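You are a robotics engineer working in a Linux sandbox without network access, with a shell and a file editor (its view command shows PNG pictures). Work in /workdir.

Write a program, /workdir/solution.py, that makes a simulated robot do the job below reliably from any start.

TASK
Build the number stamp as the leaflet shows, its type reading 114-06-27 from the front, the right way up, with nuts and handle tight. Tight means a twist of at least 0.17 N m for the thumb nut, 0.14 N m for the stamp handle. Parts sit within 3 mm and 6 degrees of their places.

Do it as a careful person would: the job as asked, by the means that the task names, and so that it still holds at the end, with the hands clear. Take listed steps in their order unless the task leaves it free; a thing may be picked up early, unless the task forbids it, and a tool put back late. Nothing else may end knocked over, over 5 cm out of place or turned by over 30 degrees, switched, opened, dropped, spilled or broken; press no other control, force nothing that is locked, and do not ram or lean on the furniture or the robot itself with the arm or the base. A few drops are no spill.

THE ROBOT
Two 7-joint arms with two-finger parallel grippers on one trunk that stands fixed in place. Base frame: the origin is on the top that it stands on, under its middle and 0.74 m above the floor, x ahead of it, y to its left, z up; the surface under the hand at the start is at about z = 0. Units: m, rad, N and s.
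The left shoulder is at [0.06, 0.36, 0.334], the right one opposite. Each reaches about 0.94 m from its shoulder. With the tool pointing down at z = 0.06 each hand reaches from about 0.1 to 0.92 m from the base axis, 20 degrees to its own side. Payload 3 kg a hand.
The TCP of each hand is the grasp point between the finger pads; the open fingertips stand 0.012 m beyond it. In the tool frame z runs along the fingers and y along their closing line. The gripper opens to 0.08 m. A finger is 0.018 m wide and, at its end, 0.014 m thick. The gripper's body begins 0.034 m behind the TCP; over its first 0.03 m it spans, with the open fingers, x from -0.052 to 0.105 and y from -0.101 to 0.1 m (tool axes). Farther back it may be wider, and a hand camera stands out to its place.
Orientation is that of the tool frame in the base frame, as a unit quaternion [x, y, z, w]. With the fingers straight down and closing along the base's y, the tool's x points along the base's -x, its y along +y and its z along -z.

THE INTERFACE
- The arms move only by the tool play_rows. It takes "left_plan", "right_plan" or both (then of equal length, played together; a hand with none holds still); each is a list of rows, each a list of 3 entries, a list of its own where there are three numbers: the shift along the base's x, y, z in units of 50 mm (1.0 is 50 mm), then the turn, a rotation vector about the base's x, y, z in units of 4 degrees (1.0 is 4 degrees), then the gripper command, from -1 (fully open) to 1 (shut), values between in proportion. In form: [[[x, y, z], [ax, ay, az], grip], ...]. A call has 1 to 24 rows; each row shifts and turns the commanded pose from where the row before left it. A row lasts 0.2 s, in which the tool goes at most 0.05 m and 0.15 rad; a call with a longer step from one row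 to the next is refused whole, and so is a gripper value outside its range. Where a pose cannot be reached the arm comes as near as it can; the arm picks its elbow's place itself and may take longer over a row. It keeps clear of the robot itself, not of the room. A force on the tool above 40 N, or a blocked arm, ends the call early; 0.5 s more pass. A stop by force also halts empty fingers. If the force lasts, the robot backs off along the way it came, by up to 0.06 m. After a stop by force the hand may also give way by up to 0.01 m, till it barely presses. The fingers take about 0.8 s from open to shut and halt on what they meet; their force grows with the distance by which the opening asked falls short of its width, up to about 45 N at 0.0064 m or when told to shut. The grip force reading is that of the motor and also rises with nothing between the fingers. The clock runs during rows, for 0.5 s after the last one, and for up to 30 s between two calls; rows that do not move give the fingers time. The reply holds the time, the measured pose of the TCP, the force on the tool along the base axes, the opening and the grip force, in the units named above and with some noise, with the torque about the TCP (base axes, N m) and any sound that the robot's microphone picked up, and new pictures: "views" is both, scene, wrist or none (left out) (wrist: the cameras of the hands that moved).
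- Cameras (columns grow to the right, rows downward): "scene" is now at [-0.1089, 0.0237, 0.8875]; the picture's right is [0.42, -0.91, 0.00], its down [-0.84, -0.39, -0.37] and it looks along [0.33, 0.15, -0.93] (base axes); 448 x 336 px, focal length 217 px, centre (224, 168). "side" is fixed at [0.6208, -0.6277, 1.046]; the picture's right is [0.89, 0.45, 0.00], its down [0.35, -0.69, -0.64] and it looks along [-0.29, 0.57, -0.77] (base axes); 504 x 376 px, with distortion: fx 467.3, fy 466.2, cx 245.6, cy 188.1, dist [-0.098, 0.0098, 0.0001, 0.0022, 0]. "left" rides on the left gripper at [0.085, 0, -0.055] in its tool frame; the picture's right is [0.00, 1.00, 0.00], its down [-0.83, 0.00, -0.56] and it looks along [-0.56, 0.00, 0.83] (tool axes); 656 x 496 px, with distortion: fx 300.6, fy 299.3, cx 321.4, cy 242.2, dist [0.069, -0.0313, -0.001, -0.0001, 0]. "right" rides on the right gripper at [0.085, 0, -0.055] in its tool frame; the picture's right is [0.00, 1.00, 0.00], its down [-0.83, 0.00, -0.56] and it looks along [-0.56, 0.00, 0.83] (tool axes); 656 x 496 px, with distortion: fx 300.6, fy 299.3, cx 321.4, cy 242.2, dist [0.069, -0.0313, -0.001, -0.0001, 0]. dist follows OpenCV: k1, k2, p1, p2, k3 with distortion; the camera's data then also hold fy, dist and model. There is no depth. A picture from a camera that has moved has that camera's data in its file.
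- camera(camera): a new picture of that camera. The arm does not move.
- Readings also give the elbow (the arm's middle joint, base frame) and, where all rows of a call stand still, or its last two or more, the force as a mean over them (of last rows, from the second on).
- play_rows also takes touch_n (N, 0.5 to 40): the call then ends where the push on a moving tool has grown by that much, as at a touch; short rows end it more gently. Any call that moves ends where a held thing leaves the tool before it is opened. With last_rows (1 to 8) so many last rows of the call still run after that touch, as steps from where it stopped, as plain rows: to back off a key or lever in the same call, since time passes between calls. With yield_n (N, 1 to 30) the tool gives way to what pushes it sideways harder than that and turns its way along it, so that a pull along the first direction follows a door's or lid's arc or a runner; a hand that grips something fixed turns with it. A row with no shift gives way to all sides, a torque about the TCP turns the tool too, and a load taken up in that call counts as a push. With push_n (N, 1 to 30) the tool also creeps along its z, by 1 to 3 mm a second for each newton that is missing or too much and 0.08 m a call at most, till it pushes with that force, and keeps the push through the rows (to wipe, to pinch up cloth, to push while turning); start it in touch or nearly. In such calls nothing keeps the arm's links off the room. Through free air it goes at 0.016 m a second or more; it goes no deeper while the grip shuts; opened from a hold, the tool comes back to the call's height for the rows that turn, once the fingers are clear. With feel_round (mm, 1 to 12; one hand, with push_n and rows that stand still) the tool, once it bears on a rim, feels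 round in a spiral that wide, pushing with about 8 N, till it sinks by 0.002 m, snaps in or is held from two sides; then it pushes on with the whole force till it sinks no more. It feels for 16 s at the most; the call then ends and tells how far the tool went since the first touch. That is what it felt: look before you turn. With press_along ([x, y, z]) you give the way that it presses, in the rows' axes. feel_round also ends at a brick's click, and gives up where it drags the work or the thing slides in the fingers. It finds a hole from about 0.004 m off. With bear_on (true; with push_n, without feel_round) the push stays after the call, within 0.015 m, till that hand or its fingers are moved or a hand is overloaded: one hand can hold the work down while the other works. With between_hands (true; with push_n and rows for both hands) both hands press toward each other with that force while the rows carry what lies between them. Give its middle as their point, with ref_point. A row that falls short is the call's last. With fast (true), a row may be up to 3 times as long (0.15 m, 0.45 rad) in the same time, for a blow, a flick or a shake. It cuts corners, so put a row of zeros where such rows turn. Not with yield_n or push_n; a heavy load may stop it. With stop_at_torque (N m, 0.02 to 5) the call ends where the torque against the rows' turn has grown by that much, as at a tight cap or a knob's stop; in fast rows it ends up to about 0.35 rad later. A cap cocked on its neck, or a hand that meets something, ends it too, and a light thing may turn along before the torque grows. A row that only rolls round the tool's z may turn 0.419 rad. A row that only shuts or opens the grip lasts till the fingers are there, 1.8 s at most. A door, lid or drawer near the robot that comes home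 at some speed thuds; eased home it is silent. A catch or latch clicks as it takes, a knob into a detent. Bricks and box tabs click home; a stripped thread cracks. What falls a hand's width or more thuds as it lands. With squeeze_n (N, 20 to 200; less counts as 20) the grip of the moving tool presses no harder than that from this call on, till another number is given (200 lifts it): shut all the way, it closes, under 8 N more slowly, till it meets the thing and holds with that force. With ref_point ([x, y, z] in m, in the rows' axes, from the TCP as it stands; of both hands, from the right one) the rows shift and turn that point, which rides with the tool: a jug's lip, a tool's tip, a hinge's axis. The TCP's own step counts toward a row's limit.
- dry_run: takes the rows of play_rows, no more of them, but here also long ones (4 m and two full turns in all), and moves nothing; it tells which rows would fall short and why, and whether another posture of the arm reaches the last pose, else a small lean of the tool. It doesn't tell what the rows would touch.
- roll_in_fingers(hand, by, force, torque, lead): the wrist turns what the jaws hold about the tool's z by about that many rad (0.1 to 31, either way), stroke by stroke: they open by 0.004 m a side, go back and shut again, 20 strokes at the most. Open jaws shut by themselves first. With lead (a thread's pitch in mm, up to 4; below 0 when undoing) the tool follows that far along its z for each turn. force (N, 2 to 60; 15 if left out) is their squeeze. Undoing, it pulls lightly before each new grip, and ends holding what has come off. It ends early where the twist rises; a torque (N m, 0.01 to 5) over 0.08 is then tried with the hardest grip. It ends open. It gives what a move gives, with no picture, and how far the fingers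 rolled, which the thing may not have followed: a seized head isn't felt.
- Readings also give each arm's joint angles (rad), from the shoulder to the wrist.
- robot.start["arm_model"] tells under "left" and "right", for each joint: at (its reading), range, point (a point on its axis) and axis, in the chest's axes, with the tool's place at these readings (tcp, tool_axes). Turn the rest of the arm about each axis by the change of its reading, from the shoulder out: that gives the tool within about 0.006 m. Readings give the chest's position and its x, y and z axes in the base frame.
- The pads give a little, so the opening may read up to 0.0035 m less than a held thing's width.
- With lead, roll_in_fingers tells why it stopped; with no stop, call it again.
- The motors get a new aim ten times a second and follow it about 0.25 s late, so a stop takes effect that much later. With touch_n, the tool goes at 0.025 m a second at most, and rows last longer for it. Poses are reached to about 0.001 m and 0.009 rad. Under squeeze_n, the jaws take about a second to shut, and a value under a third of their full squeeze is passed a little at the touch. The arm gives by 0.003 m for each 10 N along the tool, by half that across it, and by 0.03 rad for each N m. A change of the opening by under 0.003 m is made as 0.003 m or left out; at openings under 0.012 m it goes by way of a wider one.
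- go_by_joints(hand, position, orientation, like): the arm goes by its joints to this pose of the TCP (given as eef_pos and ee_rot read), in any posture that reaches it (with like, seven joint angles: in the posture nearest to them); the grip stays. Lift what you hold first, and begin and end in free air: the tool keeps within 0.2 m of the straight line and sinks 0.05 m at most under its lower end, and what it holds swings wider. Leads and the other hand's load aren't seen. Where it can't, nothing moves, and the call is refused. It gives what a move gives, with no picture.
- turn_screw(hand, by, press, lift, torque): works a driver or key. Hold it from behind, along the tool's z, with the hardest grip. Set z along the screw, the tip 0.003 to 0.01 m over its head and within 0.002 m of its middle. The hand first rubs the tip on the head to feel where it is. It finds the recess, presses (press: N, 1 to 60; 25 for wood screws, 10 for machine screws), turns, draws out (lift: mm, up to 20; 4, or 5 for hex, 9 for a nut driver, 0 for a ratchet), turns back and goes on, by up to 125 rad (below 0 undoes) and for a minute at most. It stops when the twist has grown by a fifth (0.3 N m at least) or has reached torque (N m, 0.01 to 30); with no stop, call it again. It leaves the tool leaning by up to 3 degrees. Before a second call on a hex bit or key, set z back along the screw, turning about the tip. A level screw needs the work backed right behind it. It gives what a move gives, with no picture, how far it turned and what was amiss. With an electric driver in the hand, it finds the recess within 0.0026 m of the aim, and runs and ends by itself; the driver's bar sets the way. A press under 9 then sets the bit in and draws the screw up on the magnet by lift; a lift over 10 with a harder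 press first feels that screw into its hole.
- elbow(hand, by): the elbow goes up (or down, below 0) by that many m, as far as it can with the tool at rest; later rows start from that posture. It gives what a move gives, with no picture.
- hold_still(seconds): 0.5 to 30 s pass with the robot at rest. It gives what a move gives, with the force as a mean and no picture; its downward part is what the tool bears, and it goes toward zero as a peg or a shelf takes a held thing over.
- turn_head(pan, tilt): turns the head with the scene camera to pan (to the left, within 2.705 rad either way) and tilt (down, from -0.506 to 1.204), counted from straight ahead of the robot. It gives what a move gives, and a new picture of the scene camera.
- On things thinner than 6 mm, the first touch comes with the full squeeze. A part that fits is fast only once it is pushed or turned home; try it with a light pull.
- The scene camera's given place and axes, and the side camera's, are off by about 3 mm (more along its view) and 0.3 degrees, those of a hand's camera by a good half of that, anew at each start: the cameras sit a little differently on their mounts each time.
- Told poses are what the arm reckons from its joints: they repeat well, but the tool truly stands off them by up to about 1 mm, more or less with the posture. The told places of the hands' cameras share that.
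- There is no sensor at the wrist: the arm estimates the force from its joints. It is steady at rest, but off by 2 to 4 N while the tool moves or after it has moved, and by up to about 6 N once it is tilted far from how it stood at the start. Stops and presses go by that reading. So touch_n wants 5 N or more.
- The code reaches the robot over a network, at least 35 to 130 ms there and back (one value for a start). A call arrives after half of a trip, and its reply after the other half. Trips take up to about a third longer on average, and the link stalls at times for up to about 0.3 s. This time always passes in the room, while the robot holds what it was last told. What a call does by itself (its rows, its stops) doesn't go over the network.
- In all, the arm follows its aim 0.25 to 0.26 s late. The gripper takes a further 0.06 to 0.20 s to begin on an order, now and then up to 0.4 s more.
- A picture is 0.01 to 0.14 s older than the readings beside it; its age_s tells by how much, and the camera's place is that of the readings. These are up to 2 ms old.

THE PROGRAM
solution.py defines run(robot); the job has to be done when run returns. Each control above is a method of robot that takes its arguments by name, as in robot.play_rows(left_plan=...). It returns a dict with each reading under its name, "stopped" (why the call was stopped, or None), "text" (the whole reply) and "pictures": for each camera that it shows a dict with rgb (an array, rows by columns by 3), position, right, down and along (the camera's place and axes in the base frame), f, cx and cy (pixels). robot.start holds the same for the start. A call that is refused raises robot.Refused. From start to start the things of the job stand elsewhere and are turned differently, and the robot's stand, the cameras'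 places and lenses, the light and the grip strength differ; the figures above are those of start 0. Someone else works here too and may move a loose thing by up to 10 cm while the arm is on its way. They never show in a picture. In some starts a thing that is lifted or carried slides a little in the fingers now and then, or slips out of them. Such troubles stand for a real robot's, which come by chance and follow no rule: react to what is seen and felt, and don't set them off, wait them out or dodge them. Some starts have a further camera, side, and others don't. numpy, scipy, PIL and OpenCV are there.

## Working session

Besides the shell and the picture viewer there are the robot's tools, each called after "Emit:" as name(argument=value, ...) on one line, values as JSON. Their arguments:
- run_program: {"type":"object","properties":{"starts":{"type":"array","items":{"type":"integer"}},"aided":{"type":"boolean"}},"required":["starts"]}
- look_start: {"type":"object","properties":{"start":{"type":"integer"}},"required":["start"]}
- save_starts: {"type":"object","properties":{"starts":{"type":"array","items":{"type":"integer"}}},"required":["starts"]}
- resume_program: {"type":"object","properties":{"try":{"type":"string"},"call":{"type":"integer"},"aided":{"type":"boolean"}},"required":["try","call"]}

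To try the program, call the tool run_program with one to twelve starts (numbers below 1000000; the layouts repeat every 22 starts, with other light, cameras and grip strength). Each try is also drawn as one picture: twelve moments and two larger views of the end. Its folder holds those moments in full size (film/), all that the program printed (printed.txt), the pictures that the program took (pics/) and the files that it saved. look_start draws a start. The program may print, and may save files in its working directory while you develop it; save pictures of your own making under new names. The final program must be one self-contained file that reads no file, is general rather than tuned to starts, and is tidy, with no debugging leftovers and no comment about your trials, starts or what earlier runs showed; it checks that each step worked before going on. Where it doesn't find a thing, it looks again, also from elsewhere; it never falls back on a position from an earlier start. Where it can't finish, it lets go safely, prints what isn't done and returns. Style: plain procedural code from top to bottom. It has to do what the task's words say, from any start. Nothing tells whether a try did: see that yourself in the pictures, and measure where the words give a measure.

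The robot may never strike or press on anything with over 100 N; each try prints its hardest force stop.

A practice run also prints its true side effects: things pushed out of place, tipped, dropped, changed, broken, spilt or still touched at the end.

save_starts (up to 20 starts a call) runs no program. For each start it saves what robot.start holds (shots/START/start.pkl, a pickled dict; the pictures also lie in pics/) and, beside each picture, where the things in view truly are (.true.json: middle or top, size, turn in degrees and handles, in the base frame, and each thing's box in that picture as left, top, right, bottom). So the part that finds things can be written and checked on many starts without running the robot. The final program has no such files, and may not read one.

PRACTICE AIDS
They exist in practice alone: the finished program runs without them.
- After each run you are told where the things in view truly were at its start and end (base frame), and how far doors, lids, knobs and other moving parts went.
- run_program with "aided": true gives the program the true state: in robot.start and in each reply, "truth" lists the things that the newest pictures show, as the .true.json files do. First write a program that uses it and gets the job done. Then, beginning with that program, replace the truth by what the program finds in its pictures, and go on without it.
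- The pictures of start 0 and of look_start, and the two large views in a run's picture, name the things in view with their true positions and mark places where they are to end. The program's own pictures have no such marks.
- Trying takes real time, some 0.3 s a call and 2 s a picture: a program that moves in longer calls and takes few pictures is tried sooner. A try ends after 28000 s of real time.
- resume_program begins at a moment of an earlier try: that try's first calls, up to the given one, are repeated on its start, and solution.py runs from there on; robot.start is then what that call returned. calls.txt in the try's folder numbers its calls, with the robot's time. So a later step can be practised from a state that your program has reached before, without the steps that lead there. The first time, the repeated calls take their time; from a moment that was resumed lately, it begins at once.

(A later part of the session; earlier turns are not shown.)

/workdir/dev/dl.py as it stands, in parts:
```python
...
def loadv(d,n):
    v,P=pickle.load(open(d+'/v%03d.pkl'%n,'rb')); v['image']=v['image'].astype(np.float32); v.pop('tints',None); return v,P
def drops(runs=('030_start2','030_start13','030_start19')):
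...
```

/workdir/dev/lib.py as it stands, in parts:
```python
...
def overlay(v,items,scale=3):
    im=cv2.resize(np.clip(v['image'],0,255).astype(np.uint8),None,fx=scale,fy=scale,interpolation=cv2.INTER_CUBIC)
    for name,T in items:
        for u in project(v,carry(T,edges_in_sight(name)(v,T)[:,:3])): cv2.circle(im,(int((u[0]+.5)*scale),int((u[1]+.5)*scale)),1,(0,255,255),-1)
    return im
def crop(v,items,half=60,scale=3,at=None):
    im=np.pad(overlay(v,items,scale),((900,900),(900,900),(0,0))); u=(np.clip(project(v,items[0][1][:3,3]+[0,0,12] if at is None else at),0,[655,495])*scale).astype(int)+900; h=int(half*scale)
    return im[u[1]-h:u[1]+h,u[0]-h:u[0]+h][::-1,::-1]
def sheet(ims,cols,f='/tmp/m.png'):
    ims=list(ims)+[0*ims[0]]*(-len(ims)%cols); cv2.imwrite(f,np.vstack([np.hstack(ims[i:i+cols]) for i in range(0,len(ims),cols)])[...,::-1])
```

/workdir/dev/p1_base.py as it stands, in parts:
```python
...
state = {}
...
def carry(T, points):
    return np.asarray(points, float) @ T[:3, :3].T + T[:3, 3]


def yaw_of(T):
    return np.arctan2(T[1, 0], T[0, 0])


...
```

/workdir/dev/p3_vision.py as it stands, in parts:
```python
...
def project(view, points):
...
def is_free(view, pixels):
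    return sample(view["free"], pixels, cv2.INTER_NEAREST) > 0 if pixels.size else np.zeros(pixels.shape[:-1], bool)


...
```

View /workdir/runs/049_start151/film.png

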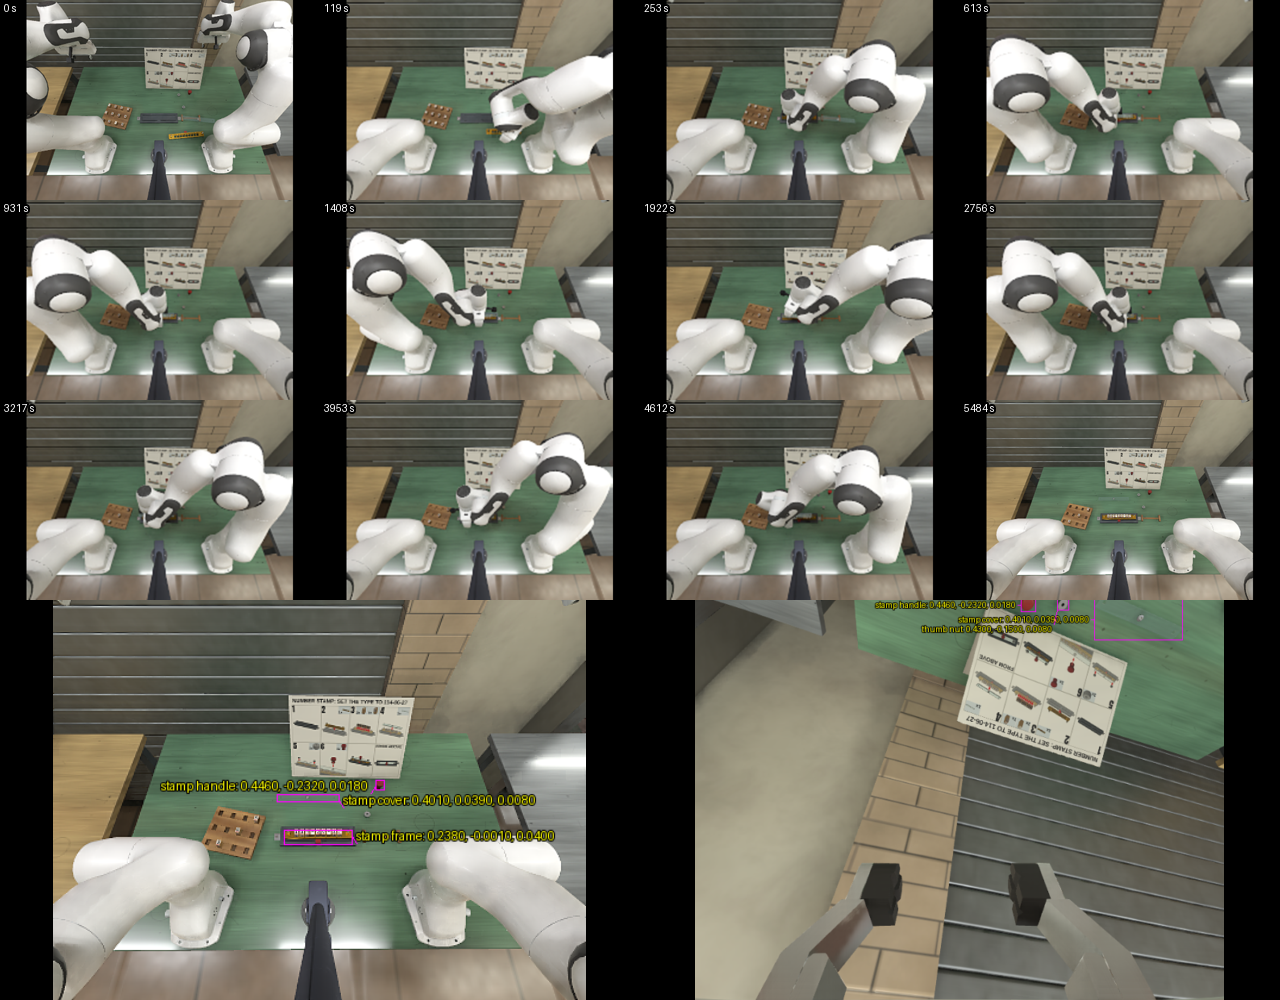

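```bash
cd /workdir/dev && cat > t75.py <<'E'
from dl import *
d='/workdir/runs/049_start151'; ims=[]
for n in (102,108,121,128):
    v,P=loadv(d,n); state['places']=P
    im=overlay(v,[(k,T) for k,T in v['held'].items()][:0],2)[::-1,::-1].copy(); cv2.putText(im,str(n),(5,330),0,.9,(255,255,0),2); ims.append(im[300:640])
sheet(ims,1)
E
python t75.py; grep "] err" ../runs/049_start151/trace.txt | sed -n '/^\[4[3-9][0-9] \|^\[[5-9][0-9][0-9] \|^\[1[0-2][0-9][0-9] /p' | sed -E 's/\] err \[ *[-0-9.]+ +[-0-9.]+ +([-0-9.]+) *\].*/ \1/; s/^\[//' | awk '{printf "%s:%s ", $1, $3}' | fold -w 200 | head -14
```

```text
441:7.27 449:7.37 452:6.87 455:7.37 458:7.27 461:7.37 464:7.27 467:6.77 470:7.77 473:7.47 476:7.07 479:7.57 488:6.94 491:7.14 494:6.84 497:6.74 500:6.94 503:6.84 506:6.84 509:6.64 512:6.54 515:6.84 51
8:6.54 521:6.74 524:6.94 527:6.64 530:6.64 533:6.64 536:6.64 539:6.64 542:6.44 545:6.34 548:6.54 557:7.05 560:7.05 563:7.15 566:6.65 569:6.75 572:6.65 575:6.75 578:6.55 581:6.35 584:6.65 587:6.95 590:
6.25 593:6.35 596:6.55 599:6.65 602:6.25 605:6.05 608:5.95 611:5.75 614:5.85 617:5.85 650:10.88 658:5.23 661:5.23 664:6.03 667:10.83 670:10.63 674:4.83 677:4.93 680:10.13 683:10.73 686:4.83 689:8.93 6
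98:5.72 701:5.72 704:6.52 707:5.82 710:5.82 713:6.12 716:5.92 719:6.42 722:7.02 725:6.02 728:8.42 731:5.82 734:6.02 737:8.52 740:11.72 743:5.82 746:5.92 749:5.72 752:5.82 755:5.72 758:7.72 767:4.99 77
1:4.79 774:6.19 777:10.59 780:4.79 783:5.09 786:4.89 790:4.79 793:5.99 796:4.79 799:9.19 802:4.89 806:4.99 809:7.59 812:10.99 816:4.79 820:4.89 823:5.09 827:4.99 831:4.89 834:5.59 868:12.73 876:7.39 8
79:6.69 882:10.79 885:12.79 888:6.39 891:6.29 894:6.29 897:11.19 900:10.39 903:6.19 906:10.49 915:7.2 918:7.1 921:7.5 924:7.8 927:9.2 930:7.4 933:7.3 936:7.6 939:11.4 942:7.4 945:9.9 948:8.3 951:7.6 9
54:10.9 957:10.1 960:7.3 963:7.4 966:7.5 969:7.3 972:7.4 975:7.4 984:13.48 987:11.88 990:13.18 993:13.08 996:13.18 999:10.38 1002:11.38 1005:12.28 1008:13.38 1011:7.78 1014:11.78 1017:7.78 1020:7.58 1
023:12.48 1026:13.48 1029:13.48 1032:13.48 1035:7.88 1038:7.88 1041:13.48 1044:13.58 1079:12.69 1087:13.04 1090:12.94 1093:12.74 1096:12.74 1099:12.74 1102:12.74 1105:12.44 1108:12.54 1111:12.64 1114:
12.44 1117:12.44 1126:13.35 1129:13.35 1132:13.35 1135:13.35 1138:13.45 1141:13.15 1144:13.45 1147:13.15 1150:13.25 1153:13.15 1156:13.25 1159:13.35 1162:13.05 1165:13.25 1168:13.15 1171:13.25 1174:13
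.25 1177:13.15 1180:13.15 1183:13.15 1186:13.35 1195:14.08 1198:14.18 1201:13.98 1204:13.98 1207:13.78 1210:14.18 1213:13.98 1216:13.98 1219:14.18 1222:14.18 1225:14.28 1228:13.88 1231:14.08 1234:14.0
8 1237:14.08 1240:14.18 1243:14.08 1246:13.98 1249:14.38 1252:14.28 1255:14.28 1291:14.04 1299:14.13 
```

View /tmp/m.png

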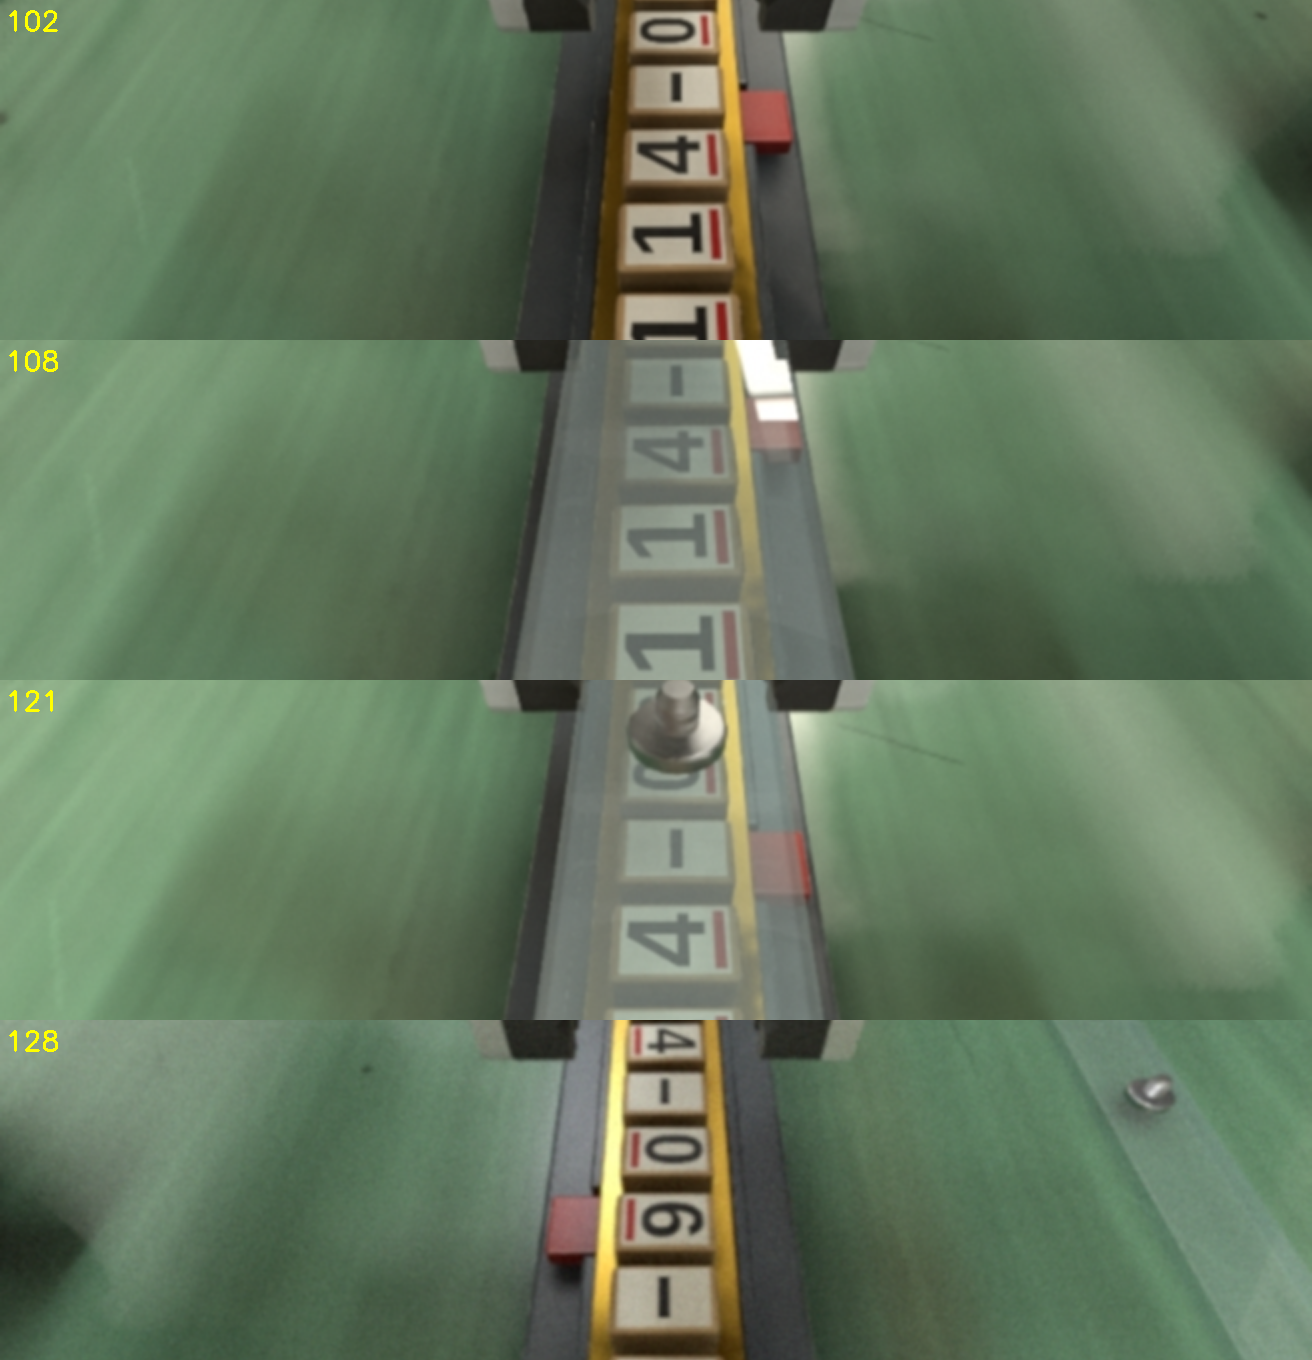

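```bash
cd /workdir/dev && cat > t75.py <<'E'
from dl import *
d='/workdir/runs/049_start151'; C={}
for n in range(60,330):
    try: v,P=loadv(d,n)
    except FileNotFoundError: break
    if 'frame' not in P: continue
    for x in (-100,100):
        p=carry(P['frame'],[x,0,40]); u=project(v,p[None])
        if is_free(v,u)[0] and 30<u[0,1]<466: C.setdefault((x,'cover' in v['held'],n>127),[]).append((norm(v['eye'][:3,3]-p),n,p))
ims=[]
for key in sorted(C):
    for dist,n,p in sorted(C[key],key=lambda c:c[0])[:1]:
        v,P=loadv(d,n); state['places']=P
        im=crop(v,[],40,4,at=p).copy(); cv2.putText(im,'%d x%d d%d'%(n,key[0],dist),(3,16),0,.55,(255,255,0),2); ims.append(im)
sheet(ims,4)
E
python t75.py
```

```text
(no output)
```

View /tmp/m.png

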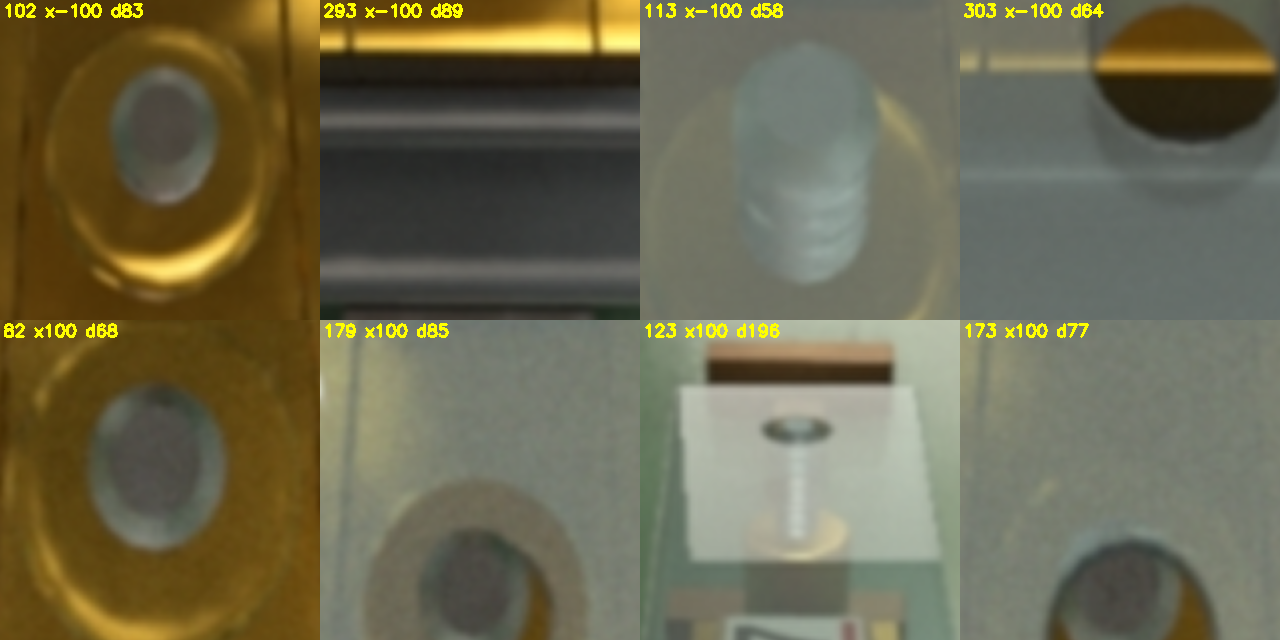

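```bash
cd /workdir/dev && grep -e "find cover" -e "inspect cover" -e "find rest" ../runs/049_start151/trace.txt | sed -E 's/array//g; s/np.float32//g' | cut -c1-200 | head -4; sed -n '/^\[627 /,/^\[702 /p' ../runs/049_start151/trace.txt | grep -e down -e slid -e "at grasp" -e HELD | cut -c1-100 | head -9; cat > t75.py <<'E'
from dl import *
d='/workdir/runs/049_start151'; ims=[]
for n in (119,120,122,133):
    v,P=loadv(d,n); state['places']=P; T=v['held']['cover']
    print(n,'in hand',(inv(v['tool'])@T)[:3,3].round(1),'cover',T[:3,3].round(1),'yaw %.2f pitch %.1f'%(np.degrees(yaw_of(T)),np.degrees(np.arcsin(T[2,0]))),'tool yaw %.2f'%np.degrees(yaw_of(v['tool'])))
    im=overlay(v,[('cover',T)],2)[::-1,::-1].copy(); im=im[:,480:830].copy(); cv2.putText(im,str(n),(5,30),0,.9,(255,255,0),2); ims.append(im)
sheet(ims,4)
E
python t75.py
```

```text
[35 41] find rest [(([ 245., -221.,    0.]), (0.75), 0.32), (([ 256., -221.,    0.]), (0.6), 0.14), (([ 202., -158.,    0.]), (0.25), 0.14), (([ 284., -164.,    0.]), (0.28), 0.13), (([ 245., -341.,  
[35 41] find cover [(([ 231., -280.,   12.]), (0.61), 0.38), (([ 228., -306.,   12.]), (0.51), 0.31), (([ 235., -246.,   12.]), (0.58), 0.3)]
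[1657 1902] inspect cover [183, 184, 185, 186] 0.93 0.73 [245.36  -1.56  59.05] 0.0 0 TRUE None
[1665 1927] inspect cover [187, 188, 189, 190] 1.08 0.84 [245.47  -1.51  59.11] 0.0 0 TRUE None
[638 816] at grasp [-0.39  0.08  0.5 ] [ 0.16 -0.    0.21]
[650 825] down [245.   -2.6  75.6] F [1.2 0.4 1.1] M [-0.01, 0.03, -0.07] open 29.3 grip 25.4 | left
[658 830] down [245.3  -2.4  69.7] F [-0.4  0.8  2.1] M [-0.05, 0.07, 0.13] open 29.3 grip 24.4 | le
[661 834] down [244.9  -1.9  69.7] F [1.1 1.  0.5] M [-0.02, 0.05, 0.17] open 29.3 grip 24.4 | left 
[664 838] down [244.4  -2.5  70.5] F [0.4 4.2 1.5] M [-0.07, -0.15, -0.04] open 29.3 grip 25.0 | lef
[667 842] down [244.2  -4.   75.3] F [0.1 1.1 3.1] M [0.38, -0.08, 0.05] open 29.3 grip 24.7 | left 
[670 845] down [245.9  -2.9  75.1] F [0.9 1.  3. ] M [-0.18, -0.1, 0.06] open 29.3 grip 24.9 | left 
[674 850] down [243.8  -1.5  69.3] F [ 0.8 -1.   3.1] M [0.46, -0.12, 0.03] open 29.3 grip 25.0 | le
[677 854] down [246.5  -1.7  69.4] F [-0.6  1.9  1.9] M [0.05, -0.12, 0.23] open 29.3 grip 24.4 | le
119 in hand [ 0.7  0.1 12.9] cover [244.3  -1.2  80.5] yaw -90.33 pitch 0.0 tool yaw 89.96
120 in hand [ 0.7  0.2 13.1] cover [244.9  -1.3  70.4] yaw -89.86 pitch -0.0 tool yaw 90.51
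122 in hand [ 1.   0.1 13.2] cover [245.   -2.1  71.2] yaw -90.28 pitch 0.2 tool yaw 89.87
133 in hand [ 0.7 -0.  13.3] cover [245.3   0.2  70.8] yaw -89.94 pitch -0.4 tool yaw -90.03
```

View /tmp/m.png

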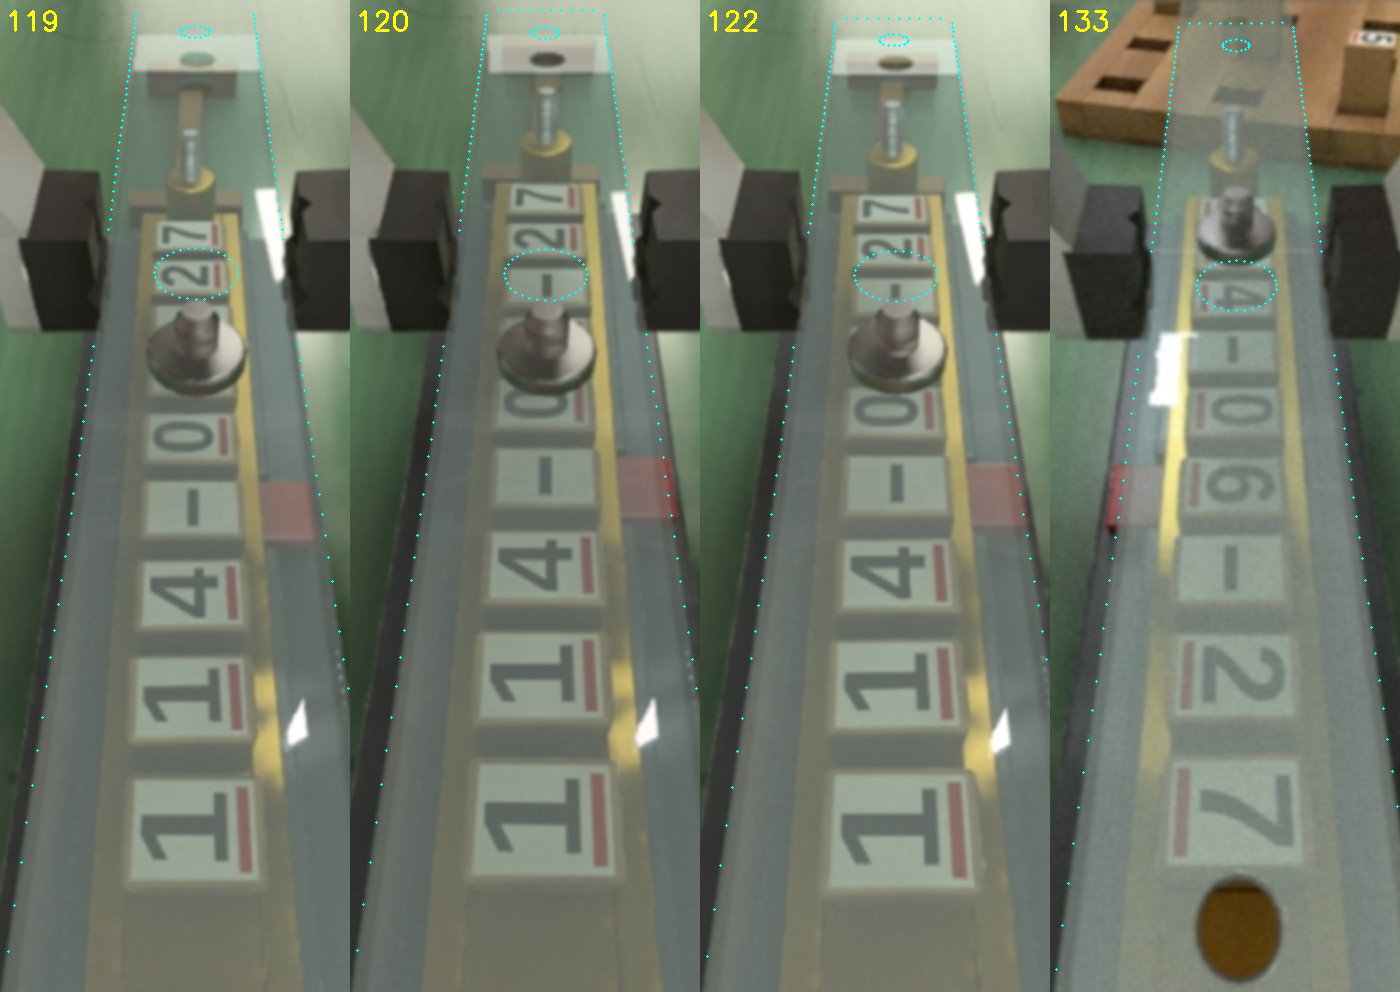

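```bash
cd /workdir/dev && sed -n '/^\[1[4-9][0-9][0-9] /,$p' ../runs/049_start151/trace.txt | grep -e "=====" -e seated -e inspect -e "not sighted" -e "can't" | sed -E 's/\[ *(-?[0-9.]+ +){11}-?[0-9.]+ *\]//; s/ +/ /g; s/TRUE None//' | cut -c1-120 | head -16; python - <<'E'
from dl import *
d='/workdir/runs/049_start151'; last=None
for n in range(128,330):
    v,P=loadv(d,n); p=np.r_[P['frame'][:3,3],np.degrees(yaw_of(P['frame']))]
    if last is None or np.abs(p-last).max()>2.5: print(n,v['hand'][0],'cover' in v['held'],p.round(1),end=' | '); last=p
E
```

```text
[1476 1695] ===== cover None direct right 0.84 46 46 [399.87 40.45 0. ]
[1642 1870] seated cover False [ 1.13 -4.83 1.17] [ 0.51 -0.37 0.14] 0.69
[1657 1902] inspect cover [183, 184, 185, 186] 0.93 0.73 [245.36 -1.56 59.05] 0.0 0 
[1665 1927] inspect cover [187, 188, 189, 190] 1.08 0.84 [245.47 -1.51 59.11] 0.0 0 
[1665 1927] ===== cover None direct right 0.87 46 46 [245.47 -1.51 51.61]
[1872 2132] ===== cover None direct right 1.07 46 46 [399.74 40.48 0. ]
[1902 2180] inspect cover [211, 212, 213, 214] 1.31 0.74 [398.44 37.27 7. ] 0.0 0 
[1902 2180] ===== cover None direct right 1.08 46 46 [398.44 37.27 -0.5 ]
[2110 2412] ===== cover None direct left 1.53 46 46 [400.35 40.47 0. ]
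[2321 2645] ===== cover None direct left 1.32 46 46 [400.44 40.78 0. ]
[2538 2891] ===== cover None direct right 1.33 46 46 [400.03 39.54 0. ]
[2748 3095] ===== cover None direct right 1.39 46 46 [400.48 39.64 0. ]
[2956 3296] ===== cover None direct right 1.5 46 46 [399.88 40.64 0. ]
[3173 3562] ===== cover None direct left 0.95 46 46 [399.57 39.69 0. ]
[3383 3784] ===== cover None direct right 1.64 46 46 [400.21 39.94 0. ]
[3594 4006] ===== cover None direct left 1.64 46 46 [400.22 39.59 0. ]
128 r False [244.8  -1.9  16.9 -90.1] | 152 l True [244.8   3.9  15.8 -90. ] | 174 r True [244.7   6.5  15.2 -90. ] | 192 r False [244.8   9.6  15.1 -90.2] | 205 r False [244.9  13.2  16.7 -90. ] | 224 r True [244.8  16.5  16.8 -90.1] | 251 l True [245.   11.7  16.4 -90.1] | 259 r True [244.7   7.6  16.4 -90. ] | 274 r True [244.8  13.4  16.3 -89.9] | 277 r True [244.7  17.3  16.1 -89.9] | 288 r True [244.7  20.1  15.5 -90. ] | 302 l True [244.8  23.3  16.2 -90.1] | 311 r True [245.   18.4  16.8 -89.8] | 316 r True [244.9  15.   17.2 -90. ] | 318 r True [244.9  18.   17.2 -90. ] | 324 l True [244.9  21.2  16.6 -90. ] | 326 l True [244.9  24.5  15.8 -90. ] | 
```

```bash
cd /workdir/dev; pgrep -af t72; grep -c . /tmp/a2; grep -e NONE -e LOOP /tmp/a2 | head -20; wc -l p*.py; cat p9_job.py
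```

```text
160
123 [ 245. -200.] r8.9>r3.7 l0.8 l0.8 l0.8 l1.0 l2.9 l0.8 l1.4 l1.4 l2.9 NONE(cover 174,-310,-85) l0.9 NONE(nut 2 633,-539,5) r1.2>l0.4 145s
140 [195.  50.] NONE(frame 66,-219,150) r2.6 r1.3 r1.9 r4.0 l10.0>r1.0 r1.5 l3.0 l2.9 l3.7>l1.5 l1.2 r2.2 r2.7>l0.7 l1.5 58s
153 [195. 100.] r3.0 l5.1>r0.4 l3.6 l7.0>r0.8 NONE(type 2 171,379,-72) l6.6>r0.8 l4.6>r0.9 l3.6 l3.4 l4.0>r0.9 l1.6 r0.7 l0.4 r0.4 64s
174 [195. -50.] NONE(frame 80,-226,169) r2.0 r1.1 r1.5 r2.2>l1.2 r4.8>l1.0 r1.4 r2.3 l2.6 r3.2>l2.1 l1.2 l1.0 l0.8 r3.6>l0.5 70s
178 [195.  50.] NONE(frame 49,-226,167) l4.3 r1.8 l6.7>r0.8 l6.5>r0.8 l5.1 r3.3>r0.9 r3.0>l1.9 r2.2 l3.9 l1.2 r0.3 l0.3 l1.6 59s
181 [195. 100.] r1.0 l3.1 l3.5 NONE(type 3 171,420,-103) l4.8 l3.7 l4.8>r1.0 l2.6 l3.1 l3.0 l1.5 r0.7 r0.4 r2.2 87s
182 [245. 150.] l2.8 l3.1 l3.3 NONE(type 3 173,411,-108) l4.5 l3.4 l4.8>r0.8 l2.7 l3.2 l3.1 r0.8 r1.1 r0.3 l4.3 49s
190 [ 245. -100.] NONE(frame 93,-244,138) l0.7 l0.7 l0.8 l1.1 r1.6 l0.7 l1.2 l1.0 l1.7 r3.7 l0.6 r1.5>l2.2 r1.7 86s
239 [245. 150.] l2.0 l2.9 l3.4 l3.6 l3.4 l3.3 l3.2 l2.6 l1.9 l2.4 l5.0 NONE(nut 1 324,4,-1) NONE(nut 2 325,124,14) r0.5 137s
   215 p1_base.py
   247 p2_motion.py
   156 p3_vision.py
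   179 p4_parts.py
   180 p5_find.py
   172 p5b_hunt.py
   259 p6_plan.py
   151 p7_do.py
   359 p8_hand.py
   132 p9_job.py
  2050 total


# ---------------------------------------------------------------- the job

TEXT = "114-06-27"
TWIST = {"nut": 0.2, "handle": 0.17}  # N m, a little over the 0.17 and 0.14 that count as tight
THREAD = 5.5  # how far a nut or the handle goes down its stud, at 1 mm a turn


def roll(hand, way):
    """Rolls the upright tool about its axis as far as the wrist has room, clockwise for way 1. Gives the angle."""
    row = [[0, 0, 0], list(way * tool_pose(hand)[:3, 2] * np.degrees(ROLL_STEP) / 4), state["grip"][hand]]
    rows = [row] * stroke_rows(hand, joints(hand), way, obstacles())[0]
    while rows and not in_reach(hand, rows):
        rows = rows[:-2]
    return ROLL_STEP * len(rows) if rows and not call("play_rows", **{hand + "_plan": rows})["stopped"] else 0.0


def regrip(hand, point, width):
    """Centres the open, upright jaws on a point and shuts them. Tells whether they meet a thing of this width."""
    glide(hand, place(*point, yaw_of(tool_pose(hand) @ DOWN)) @ DOWN, 4, touch_n=12)
    set_jaws(hand, 0)
    return abs(opening(hand) - width) < 3.5


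def run_down(name, plan, home, angle):
    """Turns a gripped part by strokes till the jaws slip on it. Tells whether the wrist then feels it tight."""
    hand, turned = plan["hand"], 0.0
    for strokes in range(60):
        turned += roll(hand, 1)
        if turned < 0.7 * (strokes - 1):
            trace("no roll room")
            return False
        set_jaws(hand, plan["width"] + 8)
        roll(hand, -1)
        if not regrip(hand, carry(home, [0, 0, plan["G"][2, 3] + max(0.5, THREAD - 1 - turned / 6)]), plan["width"]):
            return False
        if turned > angle:
            break
    stopped = call("roll_in_fingers", hand=hand, by=3, force=60, torque=TWIST[kind(name)], lead=1.0)["stopped"]
    st("checked %s" % stopped, hand, name, home)
    return "torque asked for" in (stopped or "")


def screw_home(name, plan, goal):
    """Screws a part that is held on its stud down. Tells whether it is tight and lies on what it clamps."""
    hand, home, angle = plan["hand"], raised(goal, -THREAD), 54
    del state["held"][hand]
    note(name, home)
    st("contact", hand, name, home)
    roll(hand, -1)
    for _ in range(4):
        tight = run_down(name, plan, home, angle)
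        set_jaws(hand, plan["put"]["jaws"])
        rise(hand)
        view = look(hand)
        T, met = fit(name, [view], raised(home, 3), (0, 0, 5, 0, 0, 0), (0.5, 0.5, 2, 0, 0, 0))
        gap = T[2, 3] - home[2, 3]
        trace("screwed", name, tight, float(gap), float(met), shows(name, view, T, met))
        if tight and gap < 2.5:
            return True
        if not regrip(hand, carry(home, [0, 0, plan["G"][2, 3] + 2]), plan["width"]):
            break
        angle = 8 + 7 * max(gap, 0)
    set_jaws(hand, plan["put"]["jaws"])
    lose(name)
    return False


def fill(slot):
    """Puts one of the loose type that bear the right sign into a slot of the frame. Tells whether it did."""
    names = [name for name, sign in state["signs"].items() if sign == TEXT[slot] and name not in state["built"]]
    names.sort(key=lambda name: name not in state["places"])
    return any(deliver(name, "frame", [place(PITCH * (slot - 4), 0, -2)], 17, leave) for name in names)


def set_type():
    """Fills the slots from the left, and comes back to those that stay empty. Gives the ones that still are."""
    empty = range(len(TEXT))
    for again in range(3):
        if again and empty:
            read_rack(close_views(state["places"]["rack"][:3, 3]))
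        empty = [slot for slot in empty if not fill(slot)]
    return empty


def round_seats(x, z):
    return [place(x, 0, z, yaw) for yaw in np.radians(ROUND)]


def build():
    """Does the leaflet's steps in their order. Gives what is left undone, or None."""
    clear_the_way()
    missing = survey()
    checkpoint("survey")
    if missing:
        return f"nothing is built, as the {missing} can't be found"
    if not deliver("frame", "jig", [place(z=17)], 7, leave):
        return "the frame is not in the jig, and nothing is built on it"
    checkpoint("frame")
    empty = set_type()
    if empty:
        return f"the type {' '.join(TEXT[slot] for slot in empty)}, the cover, the nuts and the handle are not fitted"
    checkpoint("type")
    if not deliver("cover", "frame", [place(z=34), place(z=34, yaw=np.pi)], 13, leave):
        return "the cover, the nuts and the handle are not fitted"
    checkpoint("cover")
    for name, x in (("nut 1", -STUD), ("nut 2", STUD)):
        if not deliver(name, "frame", round_seats(x, 45), 3, screw_home, plumb=True):
            return "the nuts are not both tight, and the handle is not fitted"
    checkpoint("nuts")
    if not deliver("handle", "frame", round_seats(0, 47.5), 3, screw_home, plumb=True):
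        return "the handle is not tight"
    return None


def run(robot):
    state.update(robot=robot, reading=robot.start, places={}, missing={}, misses=[], held={}, signs={}, built={},
                 taken=set(), calibrated=set(), grip=dict.fromkeys(OTHER, -1.0), parked=dict.fromkeys(OTHER),
                 mount=dict.fromkeys(OTHER, np.eye(4)))
    begin(robot)
    try:
        undone = build()
    except robot.Refused as why:
        undone = f"the stamp is unfinished, as the robot refused a move: {why}"
    trace("RESULT", undone)
    print(f"Not done: {undone}." if undone else f"The stamp is built and reads {TEXT}.")
    for hand in list(state["held"]):
        abandon(hand)
    for hand in OTHER:
        if not state["parked"][hand]:
            park(hand)
```

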